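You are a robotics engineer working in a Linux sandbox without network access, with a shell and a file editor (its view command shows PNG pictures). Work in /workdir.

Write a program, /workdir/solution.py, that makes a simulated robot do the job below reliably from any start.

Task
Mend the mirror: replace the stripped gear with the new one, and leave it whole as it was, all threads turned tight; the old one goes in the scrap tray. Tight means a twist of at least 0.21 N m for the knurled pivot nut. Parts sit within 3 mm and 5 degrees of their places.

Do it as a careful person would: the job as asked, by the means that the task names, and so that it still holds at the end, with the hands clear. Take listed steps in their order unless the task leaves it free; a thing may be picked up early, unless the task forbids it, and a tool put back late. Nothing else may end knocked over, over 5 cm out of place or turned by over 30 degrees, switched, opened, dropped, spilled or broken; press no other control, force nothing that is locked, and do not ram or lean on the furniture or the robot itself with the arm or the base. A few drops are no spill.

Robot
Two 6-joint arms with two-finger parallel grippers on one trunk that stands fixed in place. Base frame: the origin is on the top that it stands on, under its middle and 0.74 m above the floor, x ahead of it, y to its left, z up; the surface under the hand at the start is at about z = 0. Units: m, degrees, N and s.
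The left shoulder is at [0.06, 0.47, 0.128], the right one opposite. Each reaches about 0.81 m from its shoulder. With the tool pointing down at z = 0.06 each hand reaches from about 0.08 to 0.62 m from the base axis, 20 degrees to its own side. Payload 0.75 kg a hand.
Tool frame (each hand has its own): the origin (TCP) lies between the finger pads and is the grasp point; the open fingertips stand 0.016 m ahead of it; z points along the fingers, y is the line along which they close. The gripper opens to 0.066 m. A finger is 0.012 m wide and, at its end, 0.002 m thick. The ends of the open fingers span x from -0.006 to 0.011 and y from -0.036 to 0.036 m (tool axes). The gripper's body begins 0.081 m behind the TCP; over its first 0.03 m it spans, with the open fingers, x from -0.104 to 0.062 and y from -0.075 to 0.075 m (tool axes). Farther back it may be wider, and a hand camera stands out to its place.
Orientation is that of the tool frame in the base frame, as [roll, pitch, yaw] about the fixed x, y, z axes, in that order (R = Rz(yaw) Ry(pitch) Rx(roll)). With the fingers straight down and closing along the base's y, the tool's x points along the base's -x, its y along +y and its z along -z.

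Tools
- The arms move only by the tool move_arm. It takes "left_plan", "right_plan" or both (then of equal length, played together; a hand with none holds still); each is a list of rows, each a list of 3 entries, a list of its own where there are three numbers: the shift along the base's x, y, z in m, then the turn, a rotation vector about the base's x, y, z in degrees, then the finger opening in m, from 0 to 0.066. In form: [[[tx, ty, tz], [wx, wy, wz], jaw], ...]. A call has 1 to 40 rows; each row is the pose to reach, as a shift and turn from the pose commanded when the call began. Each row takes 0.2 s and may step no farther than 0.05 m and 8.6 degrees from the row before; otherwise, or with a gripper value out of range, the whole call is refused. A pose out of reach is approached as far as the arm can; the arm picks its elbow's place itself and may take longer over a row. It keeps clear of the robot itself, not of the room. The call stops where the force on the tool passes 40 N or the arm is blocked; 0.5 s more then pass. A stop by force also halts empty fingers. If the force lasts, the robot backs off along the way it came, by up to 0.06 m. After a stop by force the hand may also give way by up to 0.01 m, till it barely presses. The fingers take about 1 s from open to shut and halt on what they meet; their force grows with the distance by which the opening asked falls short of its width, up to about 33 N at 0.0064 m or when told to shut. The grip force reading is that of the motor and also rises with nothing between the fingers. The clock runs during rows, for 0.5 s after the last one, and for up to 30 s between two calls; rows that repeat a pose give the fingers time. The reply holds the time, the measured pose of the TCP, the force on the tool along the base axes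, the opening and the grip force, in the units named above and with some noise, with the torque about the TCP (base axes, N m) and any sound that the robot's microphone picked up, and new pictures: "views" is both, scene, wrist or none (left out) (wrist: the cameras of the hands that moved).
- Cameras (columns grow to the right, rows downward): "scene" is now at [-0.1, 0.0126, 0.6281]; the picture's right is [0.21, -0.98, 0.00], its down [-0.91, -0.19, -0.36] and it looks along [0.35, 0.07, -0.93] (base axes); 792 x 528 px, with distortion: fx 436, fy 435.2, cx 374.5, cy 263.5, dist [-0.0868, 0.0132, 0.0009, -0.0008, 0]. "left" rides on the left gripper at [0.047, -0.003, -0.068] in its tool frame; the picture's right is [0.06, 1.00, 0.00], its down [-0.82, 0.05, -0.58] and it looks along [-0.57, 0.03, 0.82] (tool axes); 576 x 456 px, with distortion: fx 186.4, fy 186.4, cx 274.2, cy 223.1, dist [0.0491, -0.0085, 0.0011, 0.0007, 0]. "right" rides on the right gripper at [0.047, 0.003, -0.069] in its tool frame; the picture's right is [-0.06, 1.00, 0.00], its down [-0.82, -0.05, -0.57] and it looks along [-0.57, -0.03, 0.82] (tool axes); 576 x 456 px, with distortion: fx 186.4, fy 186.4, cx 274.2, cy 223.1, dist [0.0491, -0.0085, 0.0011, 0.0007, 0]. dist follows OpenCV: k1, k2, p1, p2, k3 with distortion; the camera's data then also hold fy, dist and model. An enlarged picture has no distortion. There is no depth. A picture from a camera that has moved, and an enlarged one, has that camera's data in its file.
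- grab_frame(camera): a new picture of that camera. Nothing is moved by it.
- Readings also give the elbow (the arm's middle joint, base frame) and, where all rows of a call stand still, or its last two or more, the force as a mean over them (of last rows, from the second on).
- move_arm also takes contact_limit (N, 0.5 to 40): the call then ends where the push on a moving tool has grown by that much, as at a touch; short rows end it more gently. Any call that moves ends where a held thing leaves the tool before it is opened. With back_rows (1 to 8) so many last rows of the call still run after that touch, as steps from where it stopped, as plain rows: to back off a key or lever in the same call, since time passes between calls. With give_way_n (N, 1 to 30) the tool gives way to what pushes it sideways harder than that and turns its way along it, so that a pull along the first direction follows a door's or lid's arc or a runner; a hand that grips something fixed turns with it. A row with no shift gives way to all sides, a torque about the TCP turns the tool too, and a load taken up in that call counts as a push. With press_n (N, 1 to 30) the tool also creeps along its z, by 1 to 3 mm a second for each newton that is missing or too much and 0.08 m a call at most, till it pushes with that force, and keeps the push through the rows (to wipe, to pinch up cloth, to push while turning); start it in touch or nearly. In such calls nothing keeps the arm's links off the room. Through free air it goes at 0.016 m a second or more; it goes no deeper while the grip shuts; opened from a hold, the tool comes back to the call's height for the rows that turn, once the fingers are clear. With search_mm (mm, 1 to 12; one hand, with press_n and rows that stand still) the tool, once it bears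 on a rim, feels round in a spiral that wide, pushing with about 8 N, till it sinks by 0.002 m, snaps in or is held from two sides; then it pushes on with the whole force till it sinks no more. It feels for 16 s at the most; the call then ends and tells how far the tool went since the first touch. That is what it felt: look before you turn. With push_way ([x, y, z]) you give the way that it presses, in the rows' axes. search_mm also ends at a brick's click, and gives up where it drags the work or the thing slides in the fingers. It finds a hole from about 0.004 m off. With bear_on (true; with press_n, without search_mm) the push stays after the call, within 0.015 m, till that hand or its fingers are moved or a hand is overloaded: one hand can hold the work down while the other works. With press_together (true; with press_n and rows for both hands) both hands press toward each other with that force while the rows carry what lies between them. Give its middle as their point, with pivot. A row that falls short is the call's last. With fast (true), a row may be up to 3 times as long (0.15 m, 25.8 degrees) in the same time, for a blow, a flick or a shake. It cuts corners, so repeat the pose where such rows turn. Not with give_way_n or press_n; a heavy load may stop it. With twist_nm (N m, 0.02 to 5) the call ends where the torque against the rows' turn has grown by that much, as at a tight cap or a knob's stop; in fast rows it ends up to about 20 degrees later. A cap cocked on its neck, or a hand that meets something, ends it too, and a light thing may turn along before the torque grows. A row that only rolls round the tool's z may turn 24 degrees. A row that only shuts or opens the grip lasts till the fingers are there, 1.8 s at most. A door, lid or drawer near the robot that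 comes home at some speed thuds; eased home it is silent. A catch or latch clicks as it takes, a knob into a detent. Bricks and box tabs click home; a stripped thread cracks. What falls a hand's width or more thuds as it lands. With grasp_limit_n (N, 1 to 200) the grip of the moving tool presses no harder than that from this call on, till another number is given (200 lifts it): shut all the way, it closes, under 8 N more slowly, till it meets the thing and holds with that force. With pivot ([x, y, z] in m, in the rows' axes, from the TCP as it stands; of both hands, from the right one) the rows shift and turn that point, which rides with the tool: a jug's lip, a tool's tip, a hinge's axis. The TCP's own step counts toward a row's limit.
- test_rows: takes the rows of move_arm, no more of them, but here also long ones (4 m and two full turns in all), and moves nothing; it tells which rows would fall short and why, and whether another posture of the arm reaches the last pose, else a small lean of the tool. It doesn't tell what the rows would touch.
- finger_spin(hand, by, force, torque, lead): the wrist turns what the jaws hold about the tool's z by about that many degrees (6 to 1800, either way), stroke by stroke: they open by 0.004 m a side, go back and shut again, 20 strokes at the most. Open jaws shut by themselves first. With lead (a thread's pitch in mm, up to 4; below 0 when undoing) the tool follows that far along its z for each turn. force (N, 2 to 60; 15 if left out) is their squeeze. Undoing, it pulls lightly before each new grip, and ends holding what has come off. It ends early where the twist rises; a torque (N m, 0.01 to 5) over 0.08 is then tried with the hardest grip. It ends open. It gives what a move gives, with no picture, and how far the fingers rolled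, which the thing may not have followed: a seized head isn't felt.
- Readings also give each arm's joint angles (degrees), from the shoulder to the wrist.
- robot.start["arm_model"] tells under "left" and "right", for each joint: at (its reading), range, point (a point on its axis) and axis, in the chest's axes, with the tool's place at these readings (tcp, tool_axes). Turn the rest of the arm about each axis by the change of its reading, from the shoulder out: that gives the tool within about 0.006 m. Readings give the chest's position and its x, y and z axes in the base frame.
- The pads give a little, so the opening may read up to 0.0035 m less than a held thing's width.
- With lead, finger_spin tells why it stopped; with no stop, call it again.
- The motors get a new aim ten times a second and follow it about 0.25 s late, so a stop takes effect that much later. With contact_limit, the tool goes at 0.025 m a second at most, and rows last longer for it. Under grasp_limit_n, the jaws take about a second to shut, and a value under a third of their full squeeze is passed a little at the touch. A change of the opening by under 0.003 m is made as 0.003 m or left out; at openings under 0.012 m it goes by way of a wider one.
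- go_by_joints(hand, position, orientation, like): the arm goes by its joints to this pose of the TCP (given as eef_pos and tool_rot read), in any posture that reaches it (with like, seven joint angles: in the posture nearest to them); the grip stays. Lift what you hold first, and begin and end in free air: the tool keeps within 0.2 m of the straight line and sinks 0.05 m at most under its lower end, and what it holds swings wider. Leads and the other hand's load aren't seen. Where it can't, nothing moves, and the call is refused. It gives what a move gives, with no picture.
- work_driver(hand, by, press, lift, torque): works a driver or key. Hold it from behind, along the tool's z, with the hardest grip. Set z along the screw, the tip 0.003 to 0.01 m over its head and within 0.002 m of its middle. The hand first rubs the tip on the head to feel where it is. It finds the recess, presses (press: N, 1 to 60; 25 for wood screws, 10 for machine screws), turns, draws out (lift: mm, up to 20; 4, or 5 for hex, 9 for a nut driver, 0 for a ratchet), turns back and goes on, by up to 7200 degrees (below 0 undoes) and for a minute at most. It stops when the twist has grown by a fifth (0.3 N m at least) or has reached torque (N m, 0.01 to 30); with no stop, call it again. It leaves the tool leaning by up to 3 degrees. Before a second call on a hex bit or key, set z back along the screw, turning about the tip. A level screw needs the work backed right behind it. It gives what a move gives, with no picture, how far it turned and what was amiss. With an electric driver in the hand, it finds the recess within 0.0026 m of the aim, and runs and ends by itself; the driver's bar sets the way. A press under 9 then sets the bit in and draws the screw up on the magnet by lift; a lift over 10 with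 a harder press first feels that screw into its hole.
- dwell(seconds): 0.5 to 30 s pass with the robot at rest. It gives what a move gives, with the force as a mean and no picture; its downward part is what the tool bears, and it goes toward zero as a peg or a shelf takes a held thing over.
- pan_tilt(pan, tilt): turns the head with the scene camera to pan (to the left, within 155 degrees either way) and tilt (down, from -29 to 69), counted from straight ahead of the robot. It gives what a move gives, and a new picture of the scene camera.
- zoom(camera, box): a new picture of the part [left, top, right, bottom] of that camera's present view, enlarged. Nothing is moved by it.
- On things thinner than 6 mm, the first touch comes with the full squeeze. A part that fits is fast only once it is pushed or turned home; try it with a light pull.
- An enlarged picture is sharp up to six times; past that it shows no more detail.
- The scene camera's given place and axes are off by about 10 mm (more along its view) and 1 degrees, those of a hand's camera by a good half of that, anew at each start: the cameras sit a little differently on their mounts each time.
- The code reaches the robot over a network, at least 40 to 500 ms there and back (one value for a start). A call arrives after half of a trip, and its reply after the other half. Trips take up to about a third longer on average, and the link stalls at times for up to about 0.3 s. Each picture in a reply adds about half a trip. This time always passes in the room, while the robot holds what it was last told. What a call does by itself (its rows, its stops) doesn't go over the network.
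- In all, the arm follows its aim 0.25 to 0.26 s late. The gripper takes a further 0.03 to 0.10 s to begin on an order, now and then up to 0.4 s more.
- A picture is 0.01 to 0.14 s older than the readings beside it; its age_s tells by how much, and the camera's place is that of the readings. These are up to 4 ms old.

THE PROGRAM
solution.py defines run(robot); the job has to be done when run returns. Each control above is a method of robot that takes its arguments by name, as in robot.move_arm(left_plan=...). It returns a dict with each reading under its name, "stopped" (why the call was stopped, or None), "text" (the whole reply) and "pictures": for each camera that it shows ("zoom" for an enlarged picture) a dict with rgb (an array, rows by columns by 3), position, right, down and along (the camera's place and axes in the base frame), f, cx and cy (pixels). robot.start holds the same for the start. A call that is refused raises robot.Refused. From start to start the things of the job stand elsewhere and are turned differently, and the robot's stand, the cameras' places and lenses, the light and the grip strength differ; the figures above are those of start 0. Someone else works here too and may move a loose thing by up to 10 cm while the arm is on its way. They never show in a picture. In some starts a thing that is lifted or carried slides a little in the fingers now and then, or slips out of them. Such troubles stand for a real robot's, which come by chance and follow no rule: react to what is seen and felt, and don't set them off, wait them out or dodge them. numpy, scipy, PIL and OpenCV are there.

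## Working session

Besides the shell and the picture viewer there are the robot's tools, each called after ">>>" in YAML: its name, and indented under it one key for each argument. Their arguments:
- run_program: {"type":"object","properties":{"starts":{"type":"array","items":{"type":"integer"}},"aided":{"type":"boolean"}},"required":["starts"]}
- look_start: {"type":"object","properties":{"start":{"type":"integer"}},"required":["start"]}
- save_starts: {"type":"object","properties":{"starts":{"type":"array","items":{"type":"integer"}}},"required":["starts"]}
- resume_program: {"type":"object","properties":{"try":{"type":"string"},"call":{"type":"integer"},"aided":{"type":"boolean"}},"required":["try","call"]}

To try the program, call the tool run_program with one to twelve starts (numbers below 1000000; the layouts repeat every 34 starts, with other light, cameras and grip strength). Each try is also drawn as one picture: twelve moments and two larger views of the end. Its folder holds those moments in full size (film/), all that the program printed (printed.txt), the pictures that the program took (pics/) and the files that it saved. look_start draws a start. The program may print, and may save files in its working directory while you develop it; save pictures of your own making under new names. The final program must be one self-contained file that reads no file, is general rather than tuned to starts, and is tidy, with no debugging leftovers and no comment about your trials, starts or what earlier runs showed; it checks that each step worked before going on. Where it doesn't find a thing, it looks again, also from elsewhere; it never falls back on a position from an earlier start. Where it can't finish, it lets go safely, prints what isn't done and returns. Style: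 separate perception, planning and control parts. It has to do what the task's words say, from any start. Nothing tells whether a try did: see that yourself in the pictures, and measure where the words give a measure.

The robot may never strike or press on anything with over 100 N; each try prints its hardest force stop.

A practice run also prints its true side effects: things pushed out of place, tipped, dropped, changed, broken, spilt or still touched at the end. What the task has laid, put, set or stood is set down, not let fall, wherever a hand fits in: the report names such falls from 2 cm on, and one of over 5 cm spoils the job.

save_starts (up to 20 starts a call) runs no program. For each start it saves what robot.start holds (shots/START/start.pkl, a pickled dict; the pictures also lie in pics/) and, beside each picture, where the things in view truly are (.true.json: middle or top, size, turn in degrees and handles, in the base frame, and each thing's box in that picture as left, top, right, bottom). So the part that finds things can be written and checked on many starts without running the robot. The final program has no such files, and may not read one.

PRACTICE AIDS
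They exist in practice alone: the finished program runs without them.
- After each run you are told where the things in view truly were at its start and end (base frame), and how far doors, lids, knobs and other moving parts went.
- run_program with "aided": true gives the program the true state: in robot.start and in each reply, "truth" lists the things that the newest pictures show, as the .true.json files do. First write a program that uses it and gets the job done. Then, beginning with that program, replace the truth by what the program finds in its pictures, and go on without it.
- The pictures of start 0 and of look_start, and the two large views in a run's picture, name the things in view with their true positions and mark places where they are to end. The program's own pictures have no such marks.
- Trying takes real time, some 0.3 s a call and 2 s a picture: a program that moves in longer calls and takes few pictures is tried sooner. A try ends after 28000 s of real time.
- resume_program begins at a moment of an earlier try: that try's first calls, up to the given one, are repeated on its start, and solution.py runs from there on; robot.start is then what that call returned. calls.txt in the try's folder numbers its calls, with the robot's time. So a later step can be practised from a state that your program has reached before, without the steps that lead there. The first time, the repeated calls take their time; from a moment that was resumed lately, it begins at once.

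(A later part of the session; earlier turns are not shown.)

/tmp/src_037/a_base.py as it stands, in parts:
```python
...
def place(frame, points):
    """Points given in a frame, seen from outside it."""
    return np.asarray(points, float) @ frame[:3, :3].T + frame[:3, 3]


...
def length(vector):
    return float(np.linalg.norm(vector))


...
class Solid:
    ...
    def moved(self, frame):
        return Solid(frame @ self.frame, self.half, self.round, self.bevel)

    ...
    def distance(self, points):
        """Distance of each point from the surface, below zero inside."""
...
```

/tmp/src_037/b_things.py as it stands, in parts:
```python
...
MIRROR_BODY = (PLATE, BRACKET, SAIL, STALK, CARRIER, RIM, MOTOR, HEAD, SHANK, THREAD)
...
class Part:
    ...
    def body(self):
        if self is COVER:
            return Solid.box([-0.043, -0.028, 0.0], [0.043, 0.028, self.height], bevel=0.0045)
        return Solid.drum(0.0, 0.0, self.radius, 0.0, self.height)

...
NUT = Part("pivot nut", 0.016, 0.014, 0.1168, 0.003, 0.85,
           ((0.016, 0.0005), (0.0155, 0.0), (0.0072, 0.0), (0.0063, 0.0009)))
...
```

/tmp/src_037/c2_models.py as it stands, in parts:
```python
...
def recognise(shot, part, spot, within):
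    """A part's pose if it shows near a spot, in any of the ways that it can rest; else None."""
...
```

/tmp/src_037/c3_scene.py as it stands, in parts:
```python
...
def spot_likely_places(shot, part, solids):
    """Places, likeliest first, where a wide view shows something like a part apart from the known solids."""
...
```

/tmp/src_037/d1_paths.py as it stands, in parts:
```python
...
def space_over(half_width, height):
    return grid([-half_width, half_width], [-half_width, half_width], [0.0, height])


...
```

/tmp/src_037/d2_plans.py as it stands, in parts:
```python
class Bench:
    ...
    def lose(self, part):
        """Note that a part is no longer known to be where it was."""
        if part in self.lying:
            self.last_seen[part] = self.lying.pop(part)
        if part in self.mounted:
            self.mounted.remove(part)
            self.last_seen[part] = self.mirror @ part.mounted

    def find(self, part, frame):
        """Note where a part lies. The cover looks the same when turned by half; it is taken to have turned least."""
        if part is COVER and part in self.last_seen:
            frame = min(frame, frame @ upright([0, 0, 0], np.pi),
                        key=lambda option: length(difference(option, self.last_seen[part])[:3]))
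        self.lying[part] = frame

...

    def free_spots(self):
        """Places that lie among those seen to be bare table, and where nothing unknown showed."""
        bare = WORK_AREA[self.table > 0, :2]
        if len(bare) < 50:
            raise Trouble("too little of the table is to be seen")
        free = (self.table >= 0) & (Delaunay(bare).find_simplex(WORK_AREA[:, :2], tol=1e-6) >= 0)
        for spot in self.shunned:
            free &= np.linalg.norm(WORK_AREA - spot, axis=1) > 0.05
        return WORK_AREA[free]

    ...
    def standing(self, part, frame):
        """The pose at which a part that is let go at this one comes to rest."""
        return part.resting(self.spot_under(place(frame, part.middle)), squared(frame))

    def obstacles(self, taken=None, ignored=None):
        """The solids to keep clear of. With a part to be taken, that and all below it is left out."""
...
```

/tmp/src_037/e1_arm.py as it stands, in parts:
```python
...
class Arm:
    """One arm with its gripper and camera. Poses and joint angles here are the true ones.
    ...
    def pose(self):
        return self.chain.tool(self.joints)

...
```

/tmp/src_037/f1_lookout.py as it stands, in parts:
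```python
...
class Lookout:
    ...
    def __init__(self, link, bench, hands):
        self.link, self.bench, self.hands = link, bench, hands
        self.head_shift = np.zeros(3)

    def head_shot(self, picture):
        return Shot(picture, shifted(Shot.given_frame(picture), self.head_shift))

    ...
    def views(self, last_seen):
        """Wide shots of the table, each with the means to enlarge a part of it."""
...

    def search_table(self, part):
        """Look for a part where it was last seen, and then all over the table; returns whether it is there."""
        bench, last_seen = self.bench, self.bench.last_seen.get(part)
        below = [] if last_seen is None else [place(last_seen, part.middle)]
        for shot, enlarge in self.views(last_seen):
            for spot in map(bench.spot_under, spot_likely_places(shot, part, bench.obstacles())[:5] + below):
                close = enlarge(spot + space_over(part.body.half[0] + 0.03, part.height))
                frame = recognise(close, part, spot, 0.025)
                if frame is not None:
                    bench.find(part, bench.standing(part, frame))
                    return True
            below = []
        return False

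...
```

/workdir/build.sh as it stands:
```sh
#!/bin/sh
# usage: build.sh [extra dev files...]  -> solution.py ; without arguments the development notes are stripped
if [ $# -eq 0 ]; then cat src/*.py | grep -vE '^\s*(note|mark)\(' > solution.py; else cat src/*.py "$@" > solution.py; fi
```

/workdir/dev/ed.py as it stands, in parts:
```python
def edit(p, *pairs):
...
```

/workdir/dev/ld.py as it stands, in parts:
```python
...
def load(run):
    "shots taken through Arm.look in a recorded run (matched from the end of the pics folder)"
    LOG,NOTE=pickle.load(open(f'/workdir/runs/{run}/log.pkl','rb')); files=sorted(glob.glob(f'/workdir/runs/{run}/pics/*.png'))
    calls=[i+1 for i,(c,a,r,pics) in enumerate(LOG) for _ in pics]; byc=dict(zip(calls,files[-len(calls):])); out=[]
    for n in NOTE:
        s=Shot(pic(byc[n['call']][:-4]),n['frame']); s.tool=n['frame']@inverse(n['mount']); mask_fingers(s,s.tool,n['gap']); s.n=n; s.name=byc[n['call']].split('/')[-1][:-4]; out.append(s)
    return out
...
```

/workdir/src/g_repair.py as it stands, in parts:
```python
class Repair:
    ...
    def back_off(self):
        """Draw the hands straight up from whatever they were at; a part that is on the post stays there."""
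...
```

```bash
cd /workdir; grep -n -E "on plate|TROUBLE" runs/038_start27/notes.txt | head -20; grep -h "on plate" runs/*/notes.txt | cut -c1-170 | tail -50; cat dev/rec.py; cat dev/ld.py
```

```text
46:[106] TROUBLE the pivot nut slipped from the fingers
48:[111] on plate pivot nut 0.44/203 
52:[114] TROUBLE no hand can get at the pivot nut
54:[119] on plate pivot nut 0.42/202 
59:[123] TROUBLE no hand can get at the pivot nut
61:[128] on plate pivot nut 0.46/172 
66:[132] TROUBLE no hand can get at the pivot nut
68:[137] on plate pivot nut 0.49/200 
73:[141] TROUBLE no hand can get at the pivot nut
75:[146] on plate pivot nut 0.39/182 
80:[150] TROUBLE no hand can get at the pivot nut
82:[155] on plate pivot nut 0.43/203 
87:[159] TROUBLE no hand can get at the pivot nut
89:[164] on plate pivot nut 0.38/200 
94:[168] TROUBLE no hand can get at the pivot nut
[577] on plate stripped gear 0.35/144 
[196] on plate new gear 0.39/144 
[347] on plate pivot nut 0.45/199 
[111] on plate pivot nut 0.44/203 
[119] on plate pivot nut 0.42/202 
[128] on plate pivot nut 0.46/172 
[137] on plate pivot nut 0.49/200 
[146] on plate pivot nut 0.39/182 
[155] on plate pivot nut 0.43/203 
[164] on plate pivot nut 0.38/200 
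[323] on plate pivot nut 0.53/198 


# ---------------- dev recording ----------------
import pickle as _pk, base64 as _b64
np.set_printoptions(precision=4, suppress=True, linewidth=200)
LOG = []; NOTE = []; STATES = {}; TAG = ['']; BASE = [0]
_call = Link.call
def _logged(self, control, **a):
    r = _call(self, control, **a)
    LOG.append((control, a, {k: v for k, v in r.items() if k not in ('pictures', 'text')}, list(r.get('pictures', {}) or {})))
    for k in r:
        if 'out of reach' in k or 'fall short' in k: note('SHORT', control, str(r[k])[:110])
    if r.get('stopped'): note('STOP', str(r['stopped'])[:150])
    if r.get('heard'): note('SOUND', r['heard'])
    return r
Link.call = _logged
_look = Arm.look
def _looked(self, *a, **k):
    s = _look(self, *a, **k); s.call = len(LOG)
    NOTE.append(dict(call=len(LOG), arm=self.name, frame=s.frame.copy(), mount=self.mount.copy(), given=self.given_mount.copy(), gap=self.gap, offsets=self.offsets.copy(), tag=TAG[0], truth=self.link.readings.get('truth'),
        load=self.load and self.load.name, grip=None if self.load is None else self.grip.copy(), mirror=self.bench.mirror, mounted=[p.name for p in self.bench.mounted], lying={p.name: f for p, f in self.bench.lying.items()}))
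    return s
Arm.look = _looked
def dump(): _pk.dump((LOG, NOTE), open('log.pkl', 'wb')); _pk.dump(STATES, open('states.pkl', 'wb'))
def fmt(d): return '%s deg %s mm' % (np.degrees(d[:3]).round(1), (d[3:] * 1e3).round(1))
def truth(link, name):
    for r in [link.robot.start] + [l[2] for l in LOG][::-1][:0]:
        pass
    for r in [l[2] for l in LOG][::-1] + [link.robot.start]:
        for t in r.get('truth') or []:
            if t['name'].endswith(name): return t
FULL = []
def note(*a, quiet=False):
    out = []; a = list(a)
    while a:
        x = a.pop(0)
        if isinstance(x, Fit): out.append('%.2f/%d' % (x.support, x.seen)); out.append(fmt(difference(x.frame, a.pop(0))) if a else '')
        elif isinstance(x, np.ndarray) and x.shape == (6,): out.append(fmt(x))
        elif isinstance(x, float): out.append('%.4f' % x)
        else: out.append(str(x))
    line = '[%d] ' % (len(LOG) + BASE[0]) + ' '.join(out); FULL.append(line)
    if out[0] == 'TROUBLE': print(TAG[0], line)
_PARTS = {p.name: p for p in (OLD_GEAR, NEW_GEAR, RING, SPRING, NUT, COVER)}
_KEYS = ('aim', 'jaw', 'offsets', 'sag', 'mount', 'grip', 'anchored', 'resting', 'calibrated')
def mark(job, tag, index=0):
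    b = job.bench; TAG[0] = tag; FULL.append('== %s call %d t %s' % (tag, len(LOG) + BASE[0], job.link.readings['clock']))
    if job.fitter is None: return
    STATES[len(LOG) + BASE[0]] = _pk.dumps(dict(index=index, fitter=job.fitter.hand.name, mirror=b.mirror, tray=b.tray, clutter=[(s.frame, s.half, s.round, s.bevel) for s in b.clutter], table=b.table.astype(np.int8),
        mounted=[p.name for p in b.mounted], lying={p.name: f for p, f in b.lying.items()},
        hands=[dict({k: getattr(h, k) for k in _KEYS}, load=h.load and h.load.name) for h in job.hands]))
def restore(job, call, text):
    d = _pk.loads(_b64.b64decode(text)); b = job.bench; BASE[0] = call
    b.mirror, b.tray, b.clutter, b.table = d['mirror'], d['tray'], [Solid(*s) for s in d['clutter']], d['table'].astype(int)
    b.mounted = [_PARTS[n] for n in d['mounted']]; b.lying = {_PARTS[n]: f for n, f in d['lying'].items()}
    for h, s in zip(job.hands, d['hands']):
        h.__dict__.update(s); h.load = s['load'] and _PARTS[s['load']]
        if h.name == d['fitter']: job.fitter = Fitter(h, b, job.lookout)
    return d['index']
def run(robot):
    job = Repair(robot)
    try:
        if 'RESUME' in globals():
            index = restore(job, *RESUME); steps = list(job.steps()); job.steps = lambda: steps[index:globals().get('UNTIL')]
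        job.carry_out()
    finally:
        dump(); open('notes.txt', 'w').write('\n'.join(FULL) + '\n')
"""load src modules into one namespace + dev helpers"""
import glob,json,pickle,sys,time
for _f in sorted(glob.glob('/workdir/src/*.py')): exec(compile(open(_f).read(),_f,'exec'))
np.set_printoptions(precision=4,suppress=True,linewidth=180)
def pic(path):
    j=json.load(open(path+'.json')); j['rgb']=cv2.imread(path+'.png')[:,:,::-1].copy(); return j
def rpy(v): return Rotation.from_euler('xyz',v,degrees=True).as_matrix()
def canvas(shot,scale=1,gamma=.7):
    im=(255*(shot.rgb/255.)**gamma).astype(np.uint8); im[~shot.free]=im[~shot.free]//2+np.array([60,0,60],np.uint8)
    return cv2.resize(im,None,fx=scale,fy=scale,interpolation=cv2.INTER_CUBIC)
def dots(im,px,scale=1,col=(0,255,0),r=1):
    for p in px:
        if abs(p).max()<5000: cv2.circle(im,tuple(np.round(((p+.5)*scale-.5)*16).astype(int).tolist()),int(16*r),col,-1,cv2.LINE_AA,4)
    return im
def sheet(ims,cols,path='/tmp/m.png',labels=None):
    h=max(i.shape[0] for i in ims); w=max(i.shape[1] for i in ims); rows=-(-len(ims)//cols); S=np.zeros((rows*h,cols*w,3),np.uint8)
    for k,i in enumerate(ims):
        if labels: cv2.putText(i,str(labels[k]),(4,14),cv2.FONT_HERSHEY_SIMPLEX,.45,(0,255,255),1,cv2.LINE_AA)
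        S[k//cols*h:k//cols*h+i.shape[0],k%cols*w:k%cols*w+i.shape[1]]=i
    cv2.imwrite(path,S[:,:,::-1])
def fmt(d): return '%s deg %s mm'%(np.degrees(d[:3]).round(2),(d[3:]*1e3).round(1))
def load(run):
    "shots taken through Arm.look in a recorded run (matched from the end of the pics folder)"
    LOG,NOTE=pickle.load(open(f'/workdir/runs/{run}/log.pkl','rb')); files=sorted(glob.glob(f'/workdir/runs/{run}/pics/*.png'))
    calls=[i+1 for i,(c,a,r,pics) in enumerate(LOG) for _ in pics]; byc=dict(zip(calls,files[-len(calls):])); out=[]
    for n in NOTE:
        s=Shot(pic(byc[n['call']][:-4]),n['frame']); s.tool=n['frame']@inverse(n['mount']); mask_fingers(s,s.tool,n['gap']); s.n=n; s.name=byc[n['call']].split('/')[-1][:-4]; out.append(s)
    return out
def overlay(s,outline_of,frame,scale=1):
    O,px,n=visible_edges(s,outline_of,frame); im=canvas(s,scale)
    if len(O):
        off,st=s.edges_near(px,n,O[:,6],2); ok=(st>.02)&(abs(off)<1.2); dots(im,px[ok],scale); dots(im,px[~ok],scale,(255,0,0))
    return im
PARTS={p.name:p for p in(OLD_GEAR,NEW_GEAR,RING,SPRING,NUT,COVER)}
def by_call(run,base=0): return {s.n['call']+base:s for s in load(run)}
QUIET=[False]
def note(*a,quiet=False):
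    if not QUIET[0] and not quiet: print('  ',*[('%.2f/%d'%(x.support,x.seen) if isinstance(x,Fit) else '' if isinstance(x,np.ndarray) else '%.4f'%x if isinstance(x,float) else x) for x in a],end='')
```

```bash
cd /workdir && sed -n 40,100p runs/038_start27/notes.txt | cut -c1-200; ls runs/038_start27/pics | tail -50 | tr '\n' ' '
```

```text
[95] stroke 0.1264 -0.0600
[96] pull 0.0007 -23.3000
[103] stroke 0.1270 -0.0300
[104] pull 0.0058 -6.6000
[105] SOUND thud
[105] DROP pivot nut near [-0.003 -0.002  0.145]
[106] TROUBLE the pivot nut slipped from the fingers
[111] sight post  0.78/589 [ 0.  -0.2  0. ] deg [0.3 0.3 0.2] mm
[111] on plate pivot nut 0.44/203 
[114] search pivot nut 0.45/199 [-0.  0.  0.] deg [  4.4 -16.4  11.1] mm [0.1342 0.206  0.014 ]
[114] search pivot nut 0.81/114 [-0.   0.   0.7] deg [-15.3 -26.5  -0. ] mm [0.1342 0.206  0.014 ]
[114] FELL pivot nut true [ 0.038 -0.146  0.015] size [0.032, 0.032, 0.014] found [ 0.025 -0.018  0.028]
[114] TROUBLE no hand can get at the pivot nut
[119] sight post  0.80/589 [-0. -0. -0.] deg [ 0.1 -0.2 -0. ] mm
[119] on plate pivot nut 0.42/202 
[122] search pivot nut 0.16/203 [-0. -0.  0.] deg [-26.  -13.1   3.1] mm [0.0699 0.0054 0.    ]
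[122] search pivot nut 0.58/113 [-0.   0.   0.2] deg [ 21.7 -26.2   0. ] mm [0.0699 0.0054 0.    ]
[123] search pivot nut 0.39/198 [-0. -0. -0.] deg [ 9.5 -4.8  0.3] mm [0.1189 0.1796 0.014 ]
[123] search pivot nut 0.71/114 [ 0.  -0.   0.3] deg [-3.4  3.6 -0. ] mm [0.1189 0.1796 0.014 ]
[123] TROUBLE no hand can get at the pivot nut
[128] sight post  0.79/590 [-0.   0.1 -0.1] deg [-0.2  0.2 -0.1] mm
[128] on plate pivot nut 0.46/172 
[131] search pivot nut 0.12/203 [-0. -0.  0.] deg [-26.1  -1.8  -3.1] mm [0.0725 0.0039 0.    ]
[131] search pivot nut 0.58/113 [ -0.   -0.  -12.4] deg [-16.8 -17.9  -0. ] mm [0.0725 0.0039 0.    ]
[132] search pivot nut 0.36/196 [0. 0. 0.] deg [14.3  6.5 -7.8] mm [0.1155 0.1833 0.0139]
[132] search pivot nut 0.77/114 [ 0.  -0.   0.2] deg [  7.  -24.8  -0. ] mm [0.1155 0.1833 0.0139]
[132] TROUBLE no hand can get at the pivot nut
[137] sight post  0.75/601 [-0.  -0.1  0. ] deg [ 0.3 -0.3 -0. ] mm
[137] on plate pivot nut 0.49/200 
[140] search pivot nut 0.12/201 [-0. -0. -0.] deg [-25.1  -2.9  -7.2] mm [0.0704 0.0023 0.    ]
[140] search pivot nut 0.58/113 [ 0.   0.  -0.1] deg [18.5  1.8  0. ] mm [0.0704 0.0023 0.    ]
[141] search pivot nut 0.42/194 [-0. -0.  0.] deg [ 5.5 13.3 -6.7] mm [0.1225 0.1585 0.0138]
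[141] search pivot nut 0.77/114 [0.  0.  0.3] deg [-1.5  3.2  0. ] mm [0.1225 0.1585 0.0138]
[141] TROUBLE no hand can get at the pivot nut
[146] sight post  0.79/599 [0.1 0.1 0. ] deg [-0.3  0.2  0.2] mm
[146] on plate pivot nut 0.39/182 
[149] search pivot nut 0.11/201 [-0. -0. -0.] deg [-23.9   0.3   1.5] mm [0.0711 0.0055 0.    ]
[149] search pivot nut 0.57/114 [ 0.   0.  -0.2] deg [19.2  7.6  0. ] mm [0.0711 0.0055 0.    ]
[150] search pivot nut 0.39/197 [-0.  0.  0.] deg [ 2.  12.4 -8.6] mm [0.121  0.1618 0.0141]
[150] search pivot nut 0.78/114 [-0.   0.   0.3] deg [-1.2 -0.2  0. ] mm [0.121  0.1618 0.0141]
[150] TROUBLE no hand can get at the pivot nut
[155] sight post  0.77/599 [-0.  -0.1  0. ] deg [ 0.1  0.  -0.3] mm
[155] on plate pivot nut 0.43/203 
[158] search pivot nut 0.14/203 [-0.  0. -0.] deg [-24.7   1.5   0.7] mm [0.0719 0.0042 0.    ]
[158] search pivot nut 0.57/114 [ 0.  -0.   0.3] deg [ 20.2 -23.9  -0. ] mm [0.0719 0.0042 0.    ]
[159] search pivot nut 0.42/197 [-0.   0.  -0.1] deg [ 3.3 14.  -4. ] mm [0.1198 0.1616 0.0138]
[159] search pivot nut 0.77/114 [-0.   0.   0.3] deg [ 1.7 -0.1 -0. ] mm [0.1198 0.1616 0.0138]
[159] TROUBLE no hand can get at the pivot nut
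[164] sight post  0.77/595 [-0.  0. -0.] deg [ 0.1 -0.3  0.3] mm
[164] on plate pivot nut 0.38/200 
[167] search pivot nut 0.11/201 [-0.  0.  0.] deg [-22.9   9.   10.6] mm [0.0714 0.0038 0.    ]
[167] search pivot nut 0.58/114 [  0.    0.  -15.2] deg [-16.7 -18.    0. ] mm [0.0714 0.0038 0.    ]
[168] search pivot nut 0.43/194 [-0. -0. -0.] deg [ 0.8 14.1 -3.7] mm [0.1215 0.1616 0.0139]
[168] search pivot nut 0.77/114 [-0.  -0.   0.2] deg [-0.7  0.1 -0. ] mm [0.1215 0.1616 0.0139]
[168] TROUBLE no hand can get at the pivot nut
153_zoom.json 153_zoom.png 154_zoom.json 154_zoom.png 157_left.json 157_left.png 158_zoom.json 158_zoom.png 159_zoom.json 159_zoom.png 164_zoom.json 164_zoom.png 165_zoom.json 165_zoom.png 167_left.json 167_left.png 168_zoom.json 168_zoom.png 169_zoom.json 169_zoom.png 174_zoom.json 174_zoom.png 175_zoom.json 175_zoom.png 177_left.json 177_left.png 178_zoom.json 178_zoom.png 179_zoom.json 179_zoom.png 184_zoom.json 184_zoom.png 185_zoom.json 185_zoom.png 187_left.json 187_left.png 188_zoom.json 188_zoom.png 189_zoom.json 189_zoom.png 194_zoom.json 194_zoom.png 195_zoom.json 195_zoom.png 197_left.json 197_left.png 198_zoom.json 198_zoom.png 199_zoom.json 199_zoom.png 
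```

```bash
cd /workdir && cp -r src /tmp/src_038 && cat dev/drop.py && python - <<'EOF'
exec(open('dev/ed.py').read())
edit('src/f1_lookout.py',
(('''    def search_table(self, part):
        """Look for a part where it was last seen, and then all over the table; returns whether it is there."""''','''            below = []
        return False
'''),
'''    def sightings(self, part):
        """Poses at which a part seems to lie, first where it was last seen and then all over the table."""
        bench, last_seen = self.bench, self.bench.last_seen.get(part)
        below = [] if last_seen is None else [place(last_seen, part.middle)]
        for shot, enlarge in self.views(last_seen):
            for spot in map(bench.spot_under, spot_likely_places(shot, part, bench.obstacles())[:5] + below):
                close = enlarge(spot + space_over(part.body.half[0] + 0.03, part.height))
                frame = recognise(close, part, spot, 0.025)
                if frame is not None and not bench.is_in_mirror(place(frame, part.middle)):
                    yield bench.standing(part, frame)
            below = []

    def search_table(self, part):
        """Returns whether a part is found on the table. A find that twice came to nothing is the last resort."""
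        chosen = None
        for frame in self.sightings(part):
            if sum(length((frame - find)[:3, 3]) < 0.03 for find in self.finds) < 2:
                chosen = frame
                break
            chosen = frame if chosen is None else chosen
        if chosen is not None:
            self.finds.append(chosen)
            self.bench.find(part, chosen)
        return chosen is not None
'''),
('''        self.head_shift = np.zeros(3)

''','''        self.head_shift = np.zeros(3)
        self.finds = []

'''))
edit('src/d2_plans.py',
('''    def free_spots(self):''','''    def is_in_mirror(self, point):
        return any(solid.moved(self.mirror).distance(point) < 0 for solid in MIRROR_BODY)

    def free_spots(self):'''))
EOF
cat dev/ed.py; sed -n '/def sightings/,/def view_end/p' src/f1_lookout.py
```

```text
# ---------------- dev: induced drops ----------------
DROPS = dict(at=None, used=set(), rng=None, chance=globals().get('CHANCE', lambda tag: 0.22))
_rise = Hand.rise
def _armed_rise(self, *a, **k):
    if DROPS['rng'] is None: DROPS['rng'] = np.random.default_rng(int(self.lens.rgb[::9, ::9].sum()) + globals().get('SEED', 0))
    r = DROPS['rng']
    if self.load is not None and TAG[0] not in DROPS['used']:
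        DROPS['used'].add(TAG[0])
        if r.random() < DROPS['chance'](TAG[0]): DROPS['at'] = self.link.readings['clock'] + r.uniform(0.8, 4.0)
    return _rise(self, *a, **k)
Hand.rise = _armed_rise
_feel = Hand.feel_down
def _unarmed(self, *a, **k):
    DROPS['at'] = None
    return _feel(self, *a, **k)
Hand.feel_down = _unarmed
_send = Arm.send
def _dropping(self, aims, **o):
    if self.load is not None and DROPS['at'] is not None:
        k = max(0, int((DROPS['at'] - self.link.readings['clock']) / .2) - 5)
        if k < min(len(aims), 34):
            DROPS['at'] = None; batch = (aims + [aims[-1]] * 4)[:k + 4]; plan = self.plan_for(batch); self.jaw = min(WIDE_OPEN, 2 * self.load.radius + .008)
            for row in plan[self.name + '_plan'][k:]: row[2] = self.jaw
            self.link.call('move_arm', **plan); self.aim = batch[-1]; self.anchored = False
            here = place(inverse(self.bench.mirror), (self.pose @ self.grip)[:3, 3]); note('DROP', self.load.name, 'near', here.round(3))
            DROPS['last'] = self.load
            return 'dropped'
    return _send(self, aims, **o)
Arm.send = _dropping
_locate = Repair.locate
def _located(self, part):
    try:
        _locate(self, part)
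    finally:
        if DROPS.pop('last', None) is part:
            seen = [t for l in LOG[::-1][:40] for t in l[2].get('truth') or [] if t['name'].endswith(part.name)]
            true = place(inverse(self.bench.mirror), seen[0]['centre']).round(3) if seen else None
            mine = 'post' if part in self.bench.mounted else place(inverse(self.bench.mirror) @ self.bench.lying[part], part.height / 2 * UP).round(3) if part in self.bench.lying else None
            line = 'FELL %s true %s size %s found %s' % (part.name, true, seen and seen[0].get('size'), mine); note(line); print(line)
Repair.locate = _located
def edit(p, *pairs):
    p='/workdir/'+p; s=open(p).read()
    for a,b in pairs:
        if isinstance(a,tuple):
            i=s.index(a[0]); j=s.index(a[1],i) if a[1] else len(s); s=s[:i]+b+s[j:]
        else:
            assert a in s,(p,a); s=s.replace(a,b)
    open(p,'w').write(s)
    def sightings(self, part):
        """Poses at which a part seems to lie, first where it was last seen and then all over the table."""
        bench, last_seen = self.bench, self.bench.last_seen.get(part)
        below = [] if last_seen is None else [place(last_seen, part.middle)]
        for shot, enlarge in self.views(last_seen):
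            for spot in map(bench.spot_under, spot_likely_places(shot, part, bench.obstacles())[:5] + below):
                close = enlarge(spot + space_over(part.body.half[0] + 0.03, part.height))
                frame = recognise(close, part, spot, 0.025)
                if frame is not None and not bench.is_in_mirror(place(frame, part.middle)):
                    yield bench.standing(part, frame)
            below = []

    def search_table(self, part):
        """Returns whether a part is found on the table. A find that twice came to nothing is the last resort."""
        chosen = None
        for frame in self.sightings(part):
            if sum(length((frame - find)[:3, 3]) < 0.03 for find in self.finds) < 2:
                chosen = frame
                break
            chosen = frame if chosen is None else chosen
        if chosen is not None:
            self.finds.append(chosen)
            self.bench.find(part, chosen)
        return chosen is not None
            below = []
        return False

    def view_end_of_cover(self, hand):
```

```bash
cd /workdir && python - <<'EOF'
exec(open('dev/ed.py').read())
edit('src/f1_lookout.py',('''        return chosen is not None
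            below = []
        return False
''','''        return chosen is not None
'''))
EOF
./build.sh dev/rec.py dev/drop.py && python -c "import ast;ast.parse(open('solution.py').read())" && python dev/mock.py 27 | tail -3
```

```text
27 OK  [0.13 0.2 ] tray [0.34 0.04] gear [-0.02  0.09] calls 168 tests 2 rows 977 room -0 put on the new gea stroke 220 risk 2.4 edge 85 13s 
```

>>> run_program:
  starts: [27,28,29,0,5,11]
  aided: true

```text
start 27: the program ran to its end; ended at 843 s after 611 calls; force stops 0; side effects: none; picture: runs/039_start27/film.png
truly, at the start (base frame, m): new gear middle [0.225, 0.225, 0.008], turned -85.0 degrees; drive cover middle [0.135, 0.185, 0.101], turned -90.0 degrees; scrap top [0.173, -0.156, 0.004], turned -66.0 degrees; leaflet middle [0.403, 0.212, 0.133], turned -79.0 degrees
truly, at the end (base frame, m): knurled pivot nut middle [0.135, 0.2, 0.124], turned -172.0 degrees; drive cover middle [0.135, 0.185, 0.101], turned -90.0 degrees; stripped gear middle [0.177, -0.167, 0.012], turned -95.0 degrees; scrap top [0.173, -0.156, 0.004], turned -66.0 degrees; leaflet middle [0.403, 0.212, 0.133], turned -79.0 degrees; scrap tray middle [0.173, -0.156, 0.014], turned -66.0 degrees
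put on the new gear [194] TROUBLE the new gear is not where it was
put on the new gear [212] TROUBLE the new gear slipped from the fingers
put on the pivot nut [420] TROUBLE the pivot nut slipped from the fingers
lay the stripped gear in the scrap tray [575] TROUBLE the stripped gear slipped from the fingers
FELL stripped gear true [0.294 0.16  0.008] size [0.04, 0.04, 0.015] found [0.293 0.163 0.007]
The mirror is mended, and the stripped gear lies in the scrap tray.

start 28: the program ran to its end; ended at 1027 s after 609 calls; force stops 0; side effects: none; picture: runs/039_start28/film.png
truly, at the start (base frame, m): new gear middle [0.099, 0.347, 0.008], turned -139.0 degrees; drive cover middle [0.135, 0.185, 0.101], turned -90.0 degrees; scrap top [0.073, -0.218, 0.004], turned -60.0 degrees; leaflet middle [0.39, 0.318, 0.133], turned -101.0 degrees
truly, at the end (base frame, m): thrust ring middle [0.135, 0.199, 0.088], turned -88.0 degrees; pivot spring middle [0.136, 0.2, 0.105], turned -124.0 degrees; knurled pivot nut middle [0.135, 0.2, 0.124], turned -177.0 degrees; drive cover middle [0.135, 0.185, 0.101], turned -90.0 degrees; stripped gear middle [0.07, -0.22, 0.012], turned -4.0 degrees; scrap top [0.073, -0.218, 0.004], turned -60.0 degrees; leaflet middle [0.39, 0.318, 0.133], turned -101.0 degrees; scrap tray middle [0.073, -0.218, 0.014], turned -60.0 degrees
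take off the drive cover [28] TROUBLE the drive cover slipped from the fingers
FELL drive cover true [ 0.02  -0.006  0.101] size [0.086, 0.056, 0.077] found [0.016 0.    0.101]
take off the pivot spring [141] TROUBLE the pivot spring slipped from the fingers
FELL pivot spring true [ 0.004 -0.005  0.104] size [0.028, 0.028, 0.024] found post
take off the stripped gear [203] TROUBLE the stripped gear slipped from the fingers
FELL stripped gear true [ 0.004 -0.006  0.075] size [0.04, 0.04, 0.015] found post
put on the thrust ring [320] TROUBLE the thrust ring is not where it was
The mirror is mended, and the stripped gear lies in the scrap tray.

start 29: the program ran to its end; ended at 852 s after 651 calls; force stops 0; side effects: none; picture: runs/039_start29/film.png
truly, at the start (base frame, m): new gear middle [0.034, 0.33, 0.008], turned 11.0 degrees; drive cover middle [0.135, 0.185, 0.101], turned -90.0 degrees; scrap top [0.017, -0.163, 0.004], turned -80.0 degrees; leaflet middle [0.355, 0.103, 0.133], turned -103.0 degrees
truly, at the end (base frame, m): new gear middle [0.135, 0.2, 0.076], turned 21.0 degrees; thrust ring middle [0.135, 0.2, 0.088], turned -106.0 degrees; pivot spring middle [0.135, 0.2, 0.105], turned -91.0 degrees; knurled pivot nut middle [0.135, 0.2, 0.124], turned 40.0 degrees; drive cover middle [0.135, 0.185, 0.101], turned -90.0 degrees; stripped gear middle [0.012, -0.162, 0.012], turned -3.0 degrees; scrap top [0.017, -0.163, 0.004], turned -80.0 degrees; leaflet middle [0.355, 0.103, 0.133], turned -103.0 degrees
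take off the thrust ring [155] TROUBLE the thrust ring slipped from the fingers
FELL thrust ring true [ 0.008 -0.007  0.086] size [0.036, 0.036, 0.01] found post
put on the new gear [208] TROUBLE the left hand is held up on its way to a part
put on the new gear [227] TROUBLE the left hand is held up on its way to a part
put on the new gear [282] TROUBLE the new gear slipped from the fingers
The mirror is mended, and the stripped gear lies in the scrap tray.

start 0: the program ran to its end; ended at 743 s after 545 calls; force stops 0; side effects: none; picture: runs/039_start0/film.png
truly, at the start (base frame, m): new gear middle [0.078, 0.246, 0.008], turned -74.0 degrees; drive cover middle [0.135, 0.085, 0.101], turned -90.0 degrees; scrap top [0.227, -0.158, 0.004], turned -59.0 degrees; paint tin middle [0.645, 0.62, 0.03], turned -84.0 degrees; parts box middle [0.635, -0.43, 0.035], turned -85.0 degrees
truly, at the end (base frame, m): new gear middle [0.135, 0.099, 0.076], turned -77.0 degrees; thrust ring middle [0.135, 0.1, 0.088], turned -136.0 degrees; pivot spring middle [0.135, 0.102, 0.105], turned -122.0 degrees; knurled pivot nut middle [0.135, 0.1, 0.124], turned 161.0 degrees; drive cover middle [0.135, 0.085, 0.101], turned -90.0 degrees; stripped gear middle [0.242, -0.16, 0.012], turned -22.0 degrees; scrap top [0.227, -0.158, 0.004], turned -59.0 degrees; scrap tray middle [0.227, -0.158, 0.014], turned -59.0 degrees
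put on the new gear [191] TROUBLE the new gear slipped from the fingers
put on the pivot spring [305] TROUBLE the pivot spring slipped from the fingers
put on the pivot nut [362] TROUBLE the pivot nut slipped from the fingers
lay the stripped gear in the scrap tray [511] TROUBLE the stripped gear slipped from the fingers
FELL stripped gear true [0.106 0.137 0.008] size [0.04, 0.04, 0.015] found [0.102 0.144 0.008]
The mirror is mended, and the stripped gear lies in the scrap tray.

start 5: the program ran to its end; ended at 817 s after 524 calls; force stops 0; side effects: none; picture: runs/039_start5/film.png
truly, at the start (base frame, m): new gear middle [0.135, -0.347, 0.008], turned 78.0 degrees; drive cover middle [0.165, -0.135, 0.101], turned 90.0 degrees; scrap top [0.111, 0.131, 0.004], turned 118.0 degrees
truly, at the end (base frame, m): drive cover middle [0.165, -0.135, 0.101], turned 90.0 degrees; stripped gear middle [0.1, 0.152, 0.012], turned 156.0 degrees; scrap top [0.111, 0.131, 0.004], turned 118.0 degrees
take off the pivot nut [102] TROUBLE the pivot nut slipped from the fingers
FELL pivot nut true [0.004 0.007 0.132] size [0.032, 0.032, 0.014] found post
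put on the pivot spring [296] TROUBLE the pivot spring slipped from the fingers
put on the pivot nut [350] TROUBLE the pivot nut slipped from the fingers
The mirror is mended, and the stripped gear lies in the scrap tray.

start 11: the program ran to its end; ended at 873 s after 619 calls; force stops 0; side effects: none; picture: runs/039_start11/film.png
truly, at the start (base frame, m): new gear middle [0.331, -0.145, 0.008], turned 112.0 degrees; drive cover middle [0.215, -0.135, 0.101], turned 90.0 degrees; scrap top [0.14, 0.223, 0.004], turned 59.0 degrees
truly, at the end (base frame, m): drive cover middle [0.215, -0.135, 0.101], turned 90.0 degrees; stripped gear middle [0.14, 0.217, 0.012], turned 101.0 degrees; scrap top [0.14, 0.223, 0.004], turned 59.0 degrees; scrap tray middle [0.14, 0.223, 0.014], turned 59.0 degrees
take off the thrust ring [152] TROUBLE the thrust ring slipped from the fingers
FELL thrust ring true [0.009 0.002 0.087] size [0.036, 0.036, 0.01] found post
put on the new gear [211] TROUBLE the new gear slipped from the fingers
put on the new gear [225] TROUBLE the new gear slipped from the fingers
put on the pivot spring [360] TROUBLE the pivot spring is not where it was
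put on the pivot spring [376] TROUBLE the pivot spring slipped from the fingers
put on the pivot nut [455] TROUBLE the pivot nut slipped from the fingers
The mirror is mended, and the stripped gear lies in the scrap tray.
```

```bash
cd /workdir && ls dev; cat dev/resume.py 2>/dev/null | head -20; sed -n 100,112p runs/038_start27/calls.txt | cut -c1-150; python - <<'EOF'
import pickle
S=pickle.load(open('runs/038_start27/states.pkl','rb')); print(sorted(S))
EOF
```

```text
addlay.py
ba0.py
ba1.py
ba2.py
ba3.py
ba4.py
ba5.py
drop.py
e1.py
e2.py
e3.py
e4.py
e5.py
e6.py
e7.py
e8.py
ed.py
falls.py
fing1.py
fing2.py
he1.py
kin0.py
layouts.pkl
ld.py
lib0.py
mk_layouts.py
mock.py
mont.py
moves.py
rec.py
show.py
st.py
state.py
survey.py
t1.py
t10.py
t11.py
t2.py
t3.py
t4.py
t5.py
t6.py
t7.py
t8.py
t9.py
t_board.py
t_cal.py
t_cal2.py
t_col.py
t_col2.py
t_fall.py
t_fing.py
t_fm.py
t_hand.py
t_head.py
t_head2.py
t_held.py
t_lag.py
t_lag2.py
t_map.py
t_part.py
t_pics.py
t_plan.py
t_post.py
t_recog.py
t_scene.py
t_search.py
t_side.py
t_sight.py
t_spring.py
t_tau.py
t_tone.py
t_top.py
tip.py
tumble.py
vis0.py
x1.py
x2.py
x3.py
x4.py
x5.py
x6.py
100 156.3 s move_arm
101 157.5 s move_arm
102 158.5 s move_arm
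103 161.1 s move_arm
104 162.3 s move_arm
105 164.3 s move_arm
106 165.3 s move_arm
107 166.1 s go_by_joints
108 168.5 s move_arm
109 173.4 s move_arm
110 173.4 s zoom
111 173.6 s zoom
112 176.7 s move_arm
[24, 44]
```

```bash
cd /workdir && cat dev/state.py; sed -n 20,40p runs/038_start27/notes.txt | cut -c1-150
```

```text
import sys,pickle,base64
run,call=sys.argv[1],int(sys.argv[2]); S=pickle.load(open(f'/workdir/runs/{run}/states.pkl','rb'))
open('/workdir/dev/st.py','w').write('RESUME = (%d, %r)\n'%(call,base64.b64encode(S[call]).decode()))
[32] spot tray 0.9704
[34] load drive cover 0.95/97 [ 0.2 -0.1 -0.1] deg [-0.2 -0.2  0.1] mm
[37] feel 33.3000 0.2000 3.4000
[38] feel 30.8000 -0.5000 4.4000
[39] feel 28.2000 -0.1000 3.8000
[40] feel 25.6000 -0.4000 3.9000
[41] feel 23.1000 1.1000 15.1000
[41] rest drive cover 0.0002
== take off the pivot nut call 44 t 63.6
[47] sight post  0.78/554 [ 0.5 -0.   0.2] deg [ 0.  -0.7  1.9] mm
[47] on post pivot nut 1.0500 0.0000
[56] stroke 0.1179 -0.0600
[60] stroke 0.1189 0.0100
[64] stroke 0.1200 0.0100
[70] stroke 0.1211 -0.0600
[74] stroke 0.1221 -0.0300
[78] stroke 0.1232 -0.0500
[82] stroke 0.1243 -0.0400
[88] stroke 0.1254 -0.0400
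[89] pull 0.0017 -22.7000
[95] stroke 0.1264 -0.0600
```

```bash
cd /workdir && python dev/state.py 038_start27 44 && cat > /tmp/fell.py <<'EOF'

UNTIL = 4
_restore = restore
def restore(job, call, text):
    index = _restore(job, call, text); b = job.bench; h = job.fitter.hand
    b.lose(NUT); b.last_seen[NUT] = b.mirror @ pose([-0.003, -0.002, 0.145])
    h.aim, h.anchored, h.jaw = h.read_pose, False, NUT.opening
    job.back_off()
    return index
Arm.calibrate_camera = lambda self: None
EOF
./build.sh dev/rec.py dev/st.py /tmp/fell.py
```

```text
(no output)
```

>>> resume_program:
  try: "038_start27"
  call: 106

```text
start 27: the program ran to its end; ended at 234 s after 39 calls; force stops 0; side effects: none; picture: runs/040_start27/film.png
truly, at the start (base frame, m): new gear middle [0.225, 0.225, 0.008], turned -85.0 degrees; drive cover middle [0.135, 0.185, 0.101], turned -90.0 degrees; scrap top [0.173, -0.156, 0.004], turned -66.0 degrees; leaflet middle [0.403, 0.212, 0.133], turned -79.0 degrees
truly, at the end (base frame, m): new gear middle [0.225, 0.225, 0.008], turned -85.0 degrees; thrust ring middle [0.135, 0.2, 0.088], turned -90.0 degrees; pivot spring middle [0.278, 0.04, 0.012], turned -90.0 degrees; knurled pivot nut middle [-0.009, 0.166, 0.016], turned -1.0 degrees; drive cover middle [-0.042, 0.221, 0.039], turned -103.0 degrees; stripped gear middle [0.135, 0.2, 0.076], turned -90.0 degrees; scrap top [0.173, -0.156, 0.004], turned -66.0 degrees; leaflet middle [0.403, 0.212, 0.133], turned -79.0 degrees; scrap tray middle [0.173, -0.156, 0.014], turned -66.0 degrees
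The mirror is mended, and the stripped gear lies in the scrap tray.
```

```bash
cd /workdir && head -14 runs/040_start27/notes.txt | cut -c1-150; sed -i '/^UNTIL/d' /tmp/fell.py && ./build.sh dev/rec.py dev/st.py /tmp/fell.py
```

```text
== take off the pivot nut call 48 t 168.8
[51] sight post  0.80/598 [ 0.6 -0.2  0.2] deg [ 0.5 -0.7  1.9] mm
[51] on plate pivot nut 0.37/202 
[54] search pivot nut 0.49/197 [-0.  0.  0.] deg [  3.4 -19.3  10.8] mm [0.1346 0.2081 0.0139]
[54] search pivot nut 0.72/92 [0.  0.  0.9] deg [ 20.6 -24.9  -0. ] mm [0.1346 0.2081 0.0139]
[55] spot tray 0.9529
[56] search pivot nut 0.17/204 [-0.  -0.   0.1] deg [-25.4 -25.7  -6.6] mm [ 0.178  -0.1452  0.004 ]
[56] search pivot nut 0.56/114 [ 0.  -0.  23.7] deg [-29.2 -25.    0. ] mm [ 0.178  -0.1452  0.004 ]
[57] search pivot nut 0.39/204 [ 0. -0.  0.] deg [-25.  -27.   -2.4] mm [0.2315 0.2637 0.    ]
[57] search pivot nut 0.46/114 [  0.   0. -59.] deg [-17.9  -8.6   0. ] mm [0.2315 0.2637 0.    ]
[58] search pivot nut 0.10/204 [-0.  0.  0.] deg [18.7  1.8 -8.1] mm [ 0.0763 -0.3526  0.    ]
[58] search pivot nut 0.41/114 [-0.  -0.  45.4] deg [25.4  7.3  0. ] mm [ 0.0763 -0.3526  0.    ]
[61] search pivot nut 0.14/203 [-0.  0. -0.] deg [19.4 24.2 -7.5] mm [ 0.1782 -0.1335  0.004 ]
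[61] search pivot nut 0.85/114 [ 0.  -0.  23.8] deg [25.3 29.6  0. ] mm [ 0.1782 -0.1335  0.004 ]
```

>>> resume_program:
  try: "038_start27"
  call: 106

```text
start 27: the program ran to its end; ended at 1615 s after 513 calls; force stops 0; side effects: none; picture: runs/041_start27/film.png
truly, at the start (base frame, m): new gear middle [0.225, 0.225, 0.008], turned -85.0 degrees; drive cover middle [0.135, 0.185, 0.101], turned -90.0 degrees; scrap top [0.173, -0.156, 0.004], turned -66.0 degrees; leaflet middle [0.403, 0.212, 0.133], turned -79.0 degrees
truly, at the end (base frame, m): new gear middle [0.135, 0.2, 0.076], turned -107.0 degrees; thrust ring middle [0.135, 0.2, 0.088], turned -90.0 degrees; pivot spring middle [0.134, 0.201, 0.105], turned -90.0 degrees; knurled pivot nut middle [-0.009, 0.166, 0.016], turned -1.0 degrees; drive cover middle [-0.042, 0.221, 0.039], turned -103.0 degrees; stripped gear middle [0.297, -0.101, 0.008], turned -75.0 degrees; scrap top [0.173, -0.156, 0.004], turned -66.0 degrees; leaflet middle [0.403, 0.212, 0.133], turned -79.0 degrees; scrap tray middle [0.173, -0.156, 0.014], turned -66.0 degrees
put on the pivot nut [285] TROUBLE no hand can get at the pivot nut
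put on the pivot nut [324] TROUBLE no hand can get at the pivot nut
put on the pivot nut [348] TROUBLE no hand can get at the pivot nut
put on the pivot nut [383] TROUBLE no hand can get at the pivot nut
put on the pivot nut [424] TROUBLE no hand can get at the pivot nut
put on the pivot nut [457] TROUBLE the drive cover is not where it was
put on the pivot nut [505] TROUBLE the drive cover is not to be found
put on the pivot nut [554] TROUBLE the drive cover is not to be found
Stopped: the drive cover is not to be found. Not done: put on the pivot nut; put on the drive cover; lay the stripped gear in the scrap tray; clear the hands.
```

```bash
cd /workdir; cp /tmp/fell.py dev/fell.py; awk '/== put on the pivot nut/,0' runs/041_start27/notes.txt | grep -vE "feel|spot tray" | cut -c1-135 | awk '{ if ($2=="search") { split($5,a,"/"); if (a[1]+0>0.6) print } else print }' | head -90
```

```text
== put on the pivot nut call 285 t 496.1
[285] TROUBLE no hand can get at the pivot nut
[310] find mirror right 0.70/318 [1.6 2.7 3.1] deg [-31.   -7.7  20. ] mm
[310] offsets [0.4, 1.4, -0.4, -2.8, -1.0, 2.0]
[314] search pivot nut 0.68/87 [-0.  -0.  -1.2] deg [-8.9  5.4  0. ] mm [0.1703 0.0105 0.    ]
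[324] search pivot nut 0.69/114 [ -0.   -0.  -34.6] deg [ 28.1 -19.6   0. ] mm [0.1022 0.0052 0.    ]
[324] TROUBLE no hand can get at the pivot nut
[333] search pivot nut 0.66/113 [-0.   0.  -0.3] deg [ -3.3 -14.    0. ] mm [ 0.1291 -0.0184  0.    ]
[346] search pivot nut 0.62/94 [ 0. -0. 22.] deg [ -2.8 -11.7  -0. ] mm [-0.0443  0.1592  0.    ]
[348] search pivot nut 0.75/114 [ -0.   -0.  -34.5] deg [ 30.9 -12.9  -0. ] mm [0.1028 0.0032 0.    ]
[348] TROUBLE no hand can get at the pivot nut
[356] search pivot nut 0.67/33 [-0.   0.  88.7] deg [ 22.8 -11.5   0. ] mm [ 0.3185 -0.6035  0.    ]
[365] search pivot nut 0.69/75 [ 0.   0.  -0.8] deg [-7.9 10.5  0. ] mm [0.1702 0.0088 0.    ]
[374] search pivot nut 0.79/114 [ -0.   -0.  -35.7] deg [ 25.3 -20.3  -0. ] mm [0.1039 0.0051 0.    ]
[383] search pivot nut 0.87/114 [ 0.   0.  23.7] deg [25.3 27.1  0. ] mm [ 0.1788 -0.1325  0.004 ]
[383] TROUBLE no hand can get at the pivot nut
[388] search pivot nut 0.61/113 [-0.  0. 24.] deg [ 18.9 -26.8   0. ] mm [ 0.207  -0.1425  0.004 ]
[396] search pivot nut 0.65/66 [  0.    0.  -70.2] deg [-0.6 21.3  0. ] mm [-0.2181 -0.1104  0.    ]
[398] search pivot nut 0.64/98 [-0.   0.  88.4] deg [28.5 -4.6  0. ] mm [-0.0354  0.1689  0.    ]
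[417] search pivot nut 0.62/93 [-0.   0.  22.4] deg [ -2.2 -14.8   0. ] mm [-0.0442  0.1573  0.    ]
[419] search pivot nut 0.74/114 [  0.    0.  -34.4] deg [ 28.7 -16.1   0. ] mm [0.1026 0.0036 0.    ]
[424] TROUBLE no hand can get at the pivot nut
[447] search pivot nut 0.79/114 [ -0.   -0.  -35.8] deg [ 24.4 -21.7  -0. ] mm [0.1043 0.0055 0.    ]
[454] search pivot nut 0.85/114 [-0.   0.  23.7] deg [24.6 26.7  0. ] mm [ 0.1789 -0.1324  0.004 ]
[455] search pivot nut 0.69/112 [ 0.  -0.  86.7] deg [27.  -3.9 -0. ] mm [-0.032   0.1683  0.    ]
[457] find drive cover 0.00/0 [0. 0. 0.] deg [-0.  0.  0.] mm
[457] TROUBLE the drive cover is not where it was
[505] loose cover 0.00/0 [0. 0. 0.] deg [0. 0. 0.] mm
[505] TROUBLE the drive cover is not to be found
[554] loose cover 0.00/0 [0. 0. 0.] deg [0. 0. 0.] mm
[554] TROUBLE the drive cover is not to be found
```

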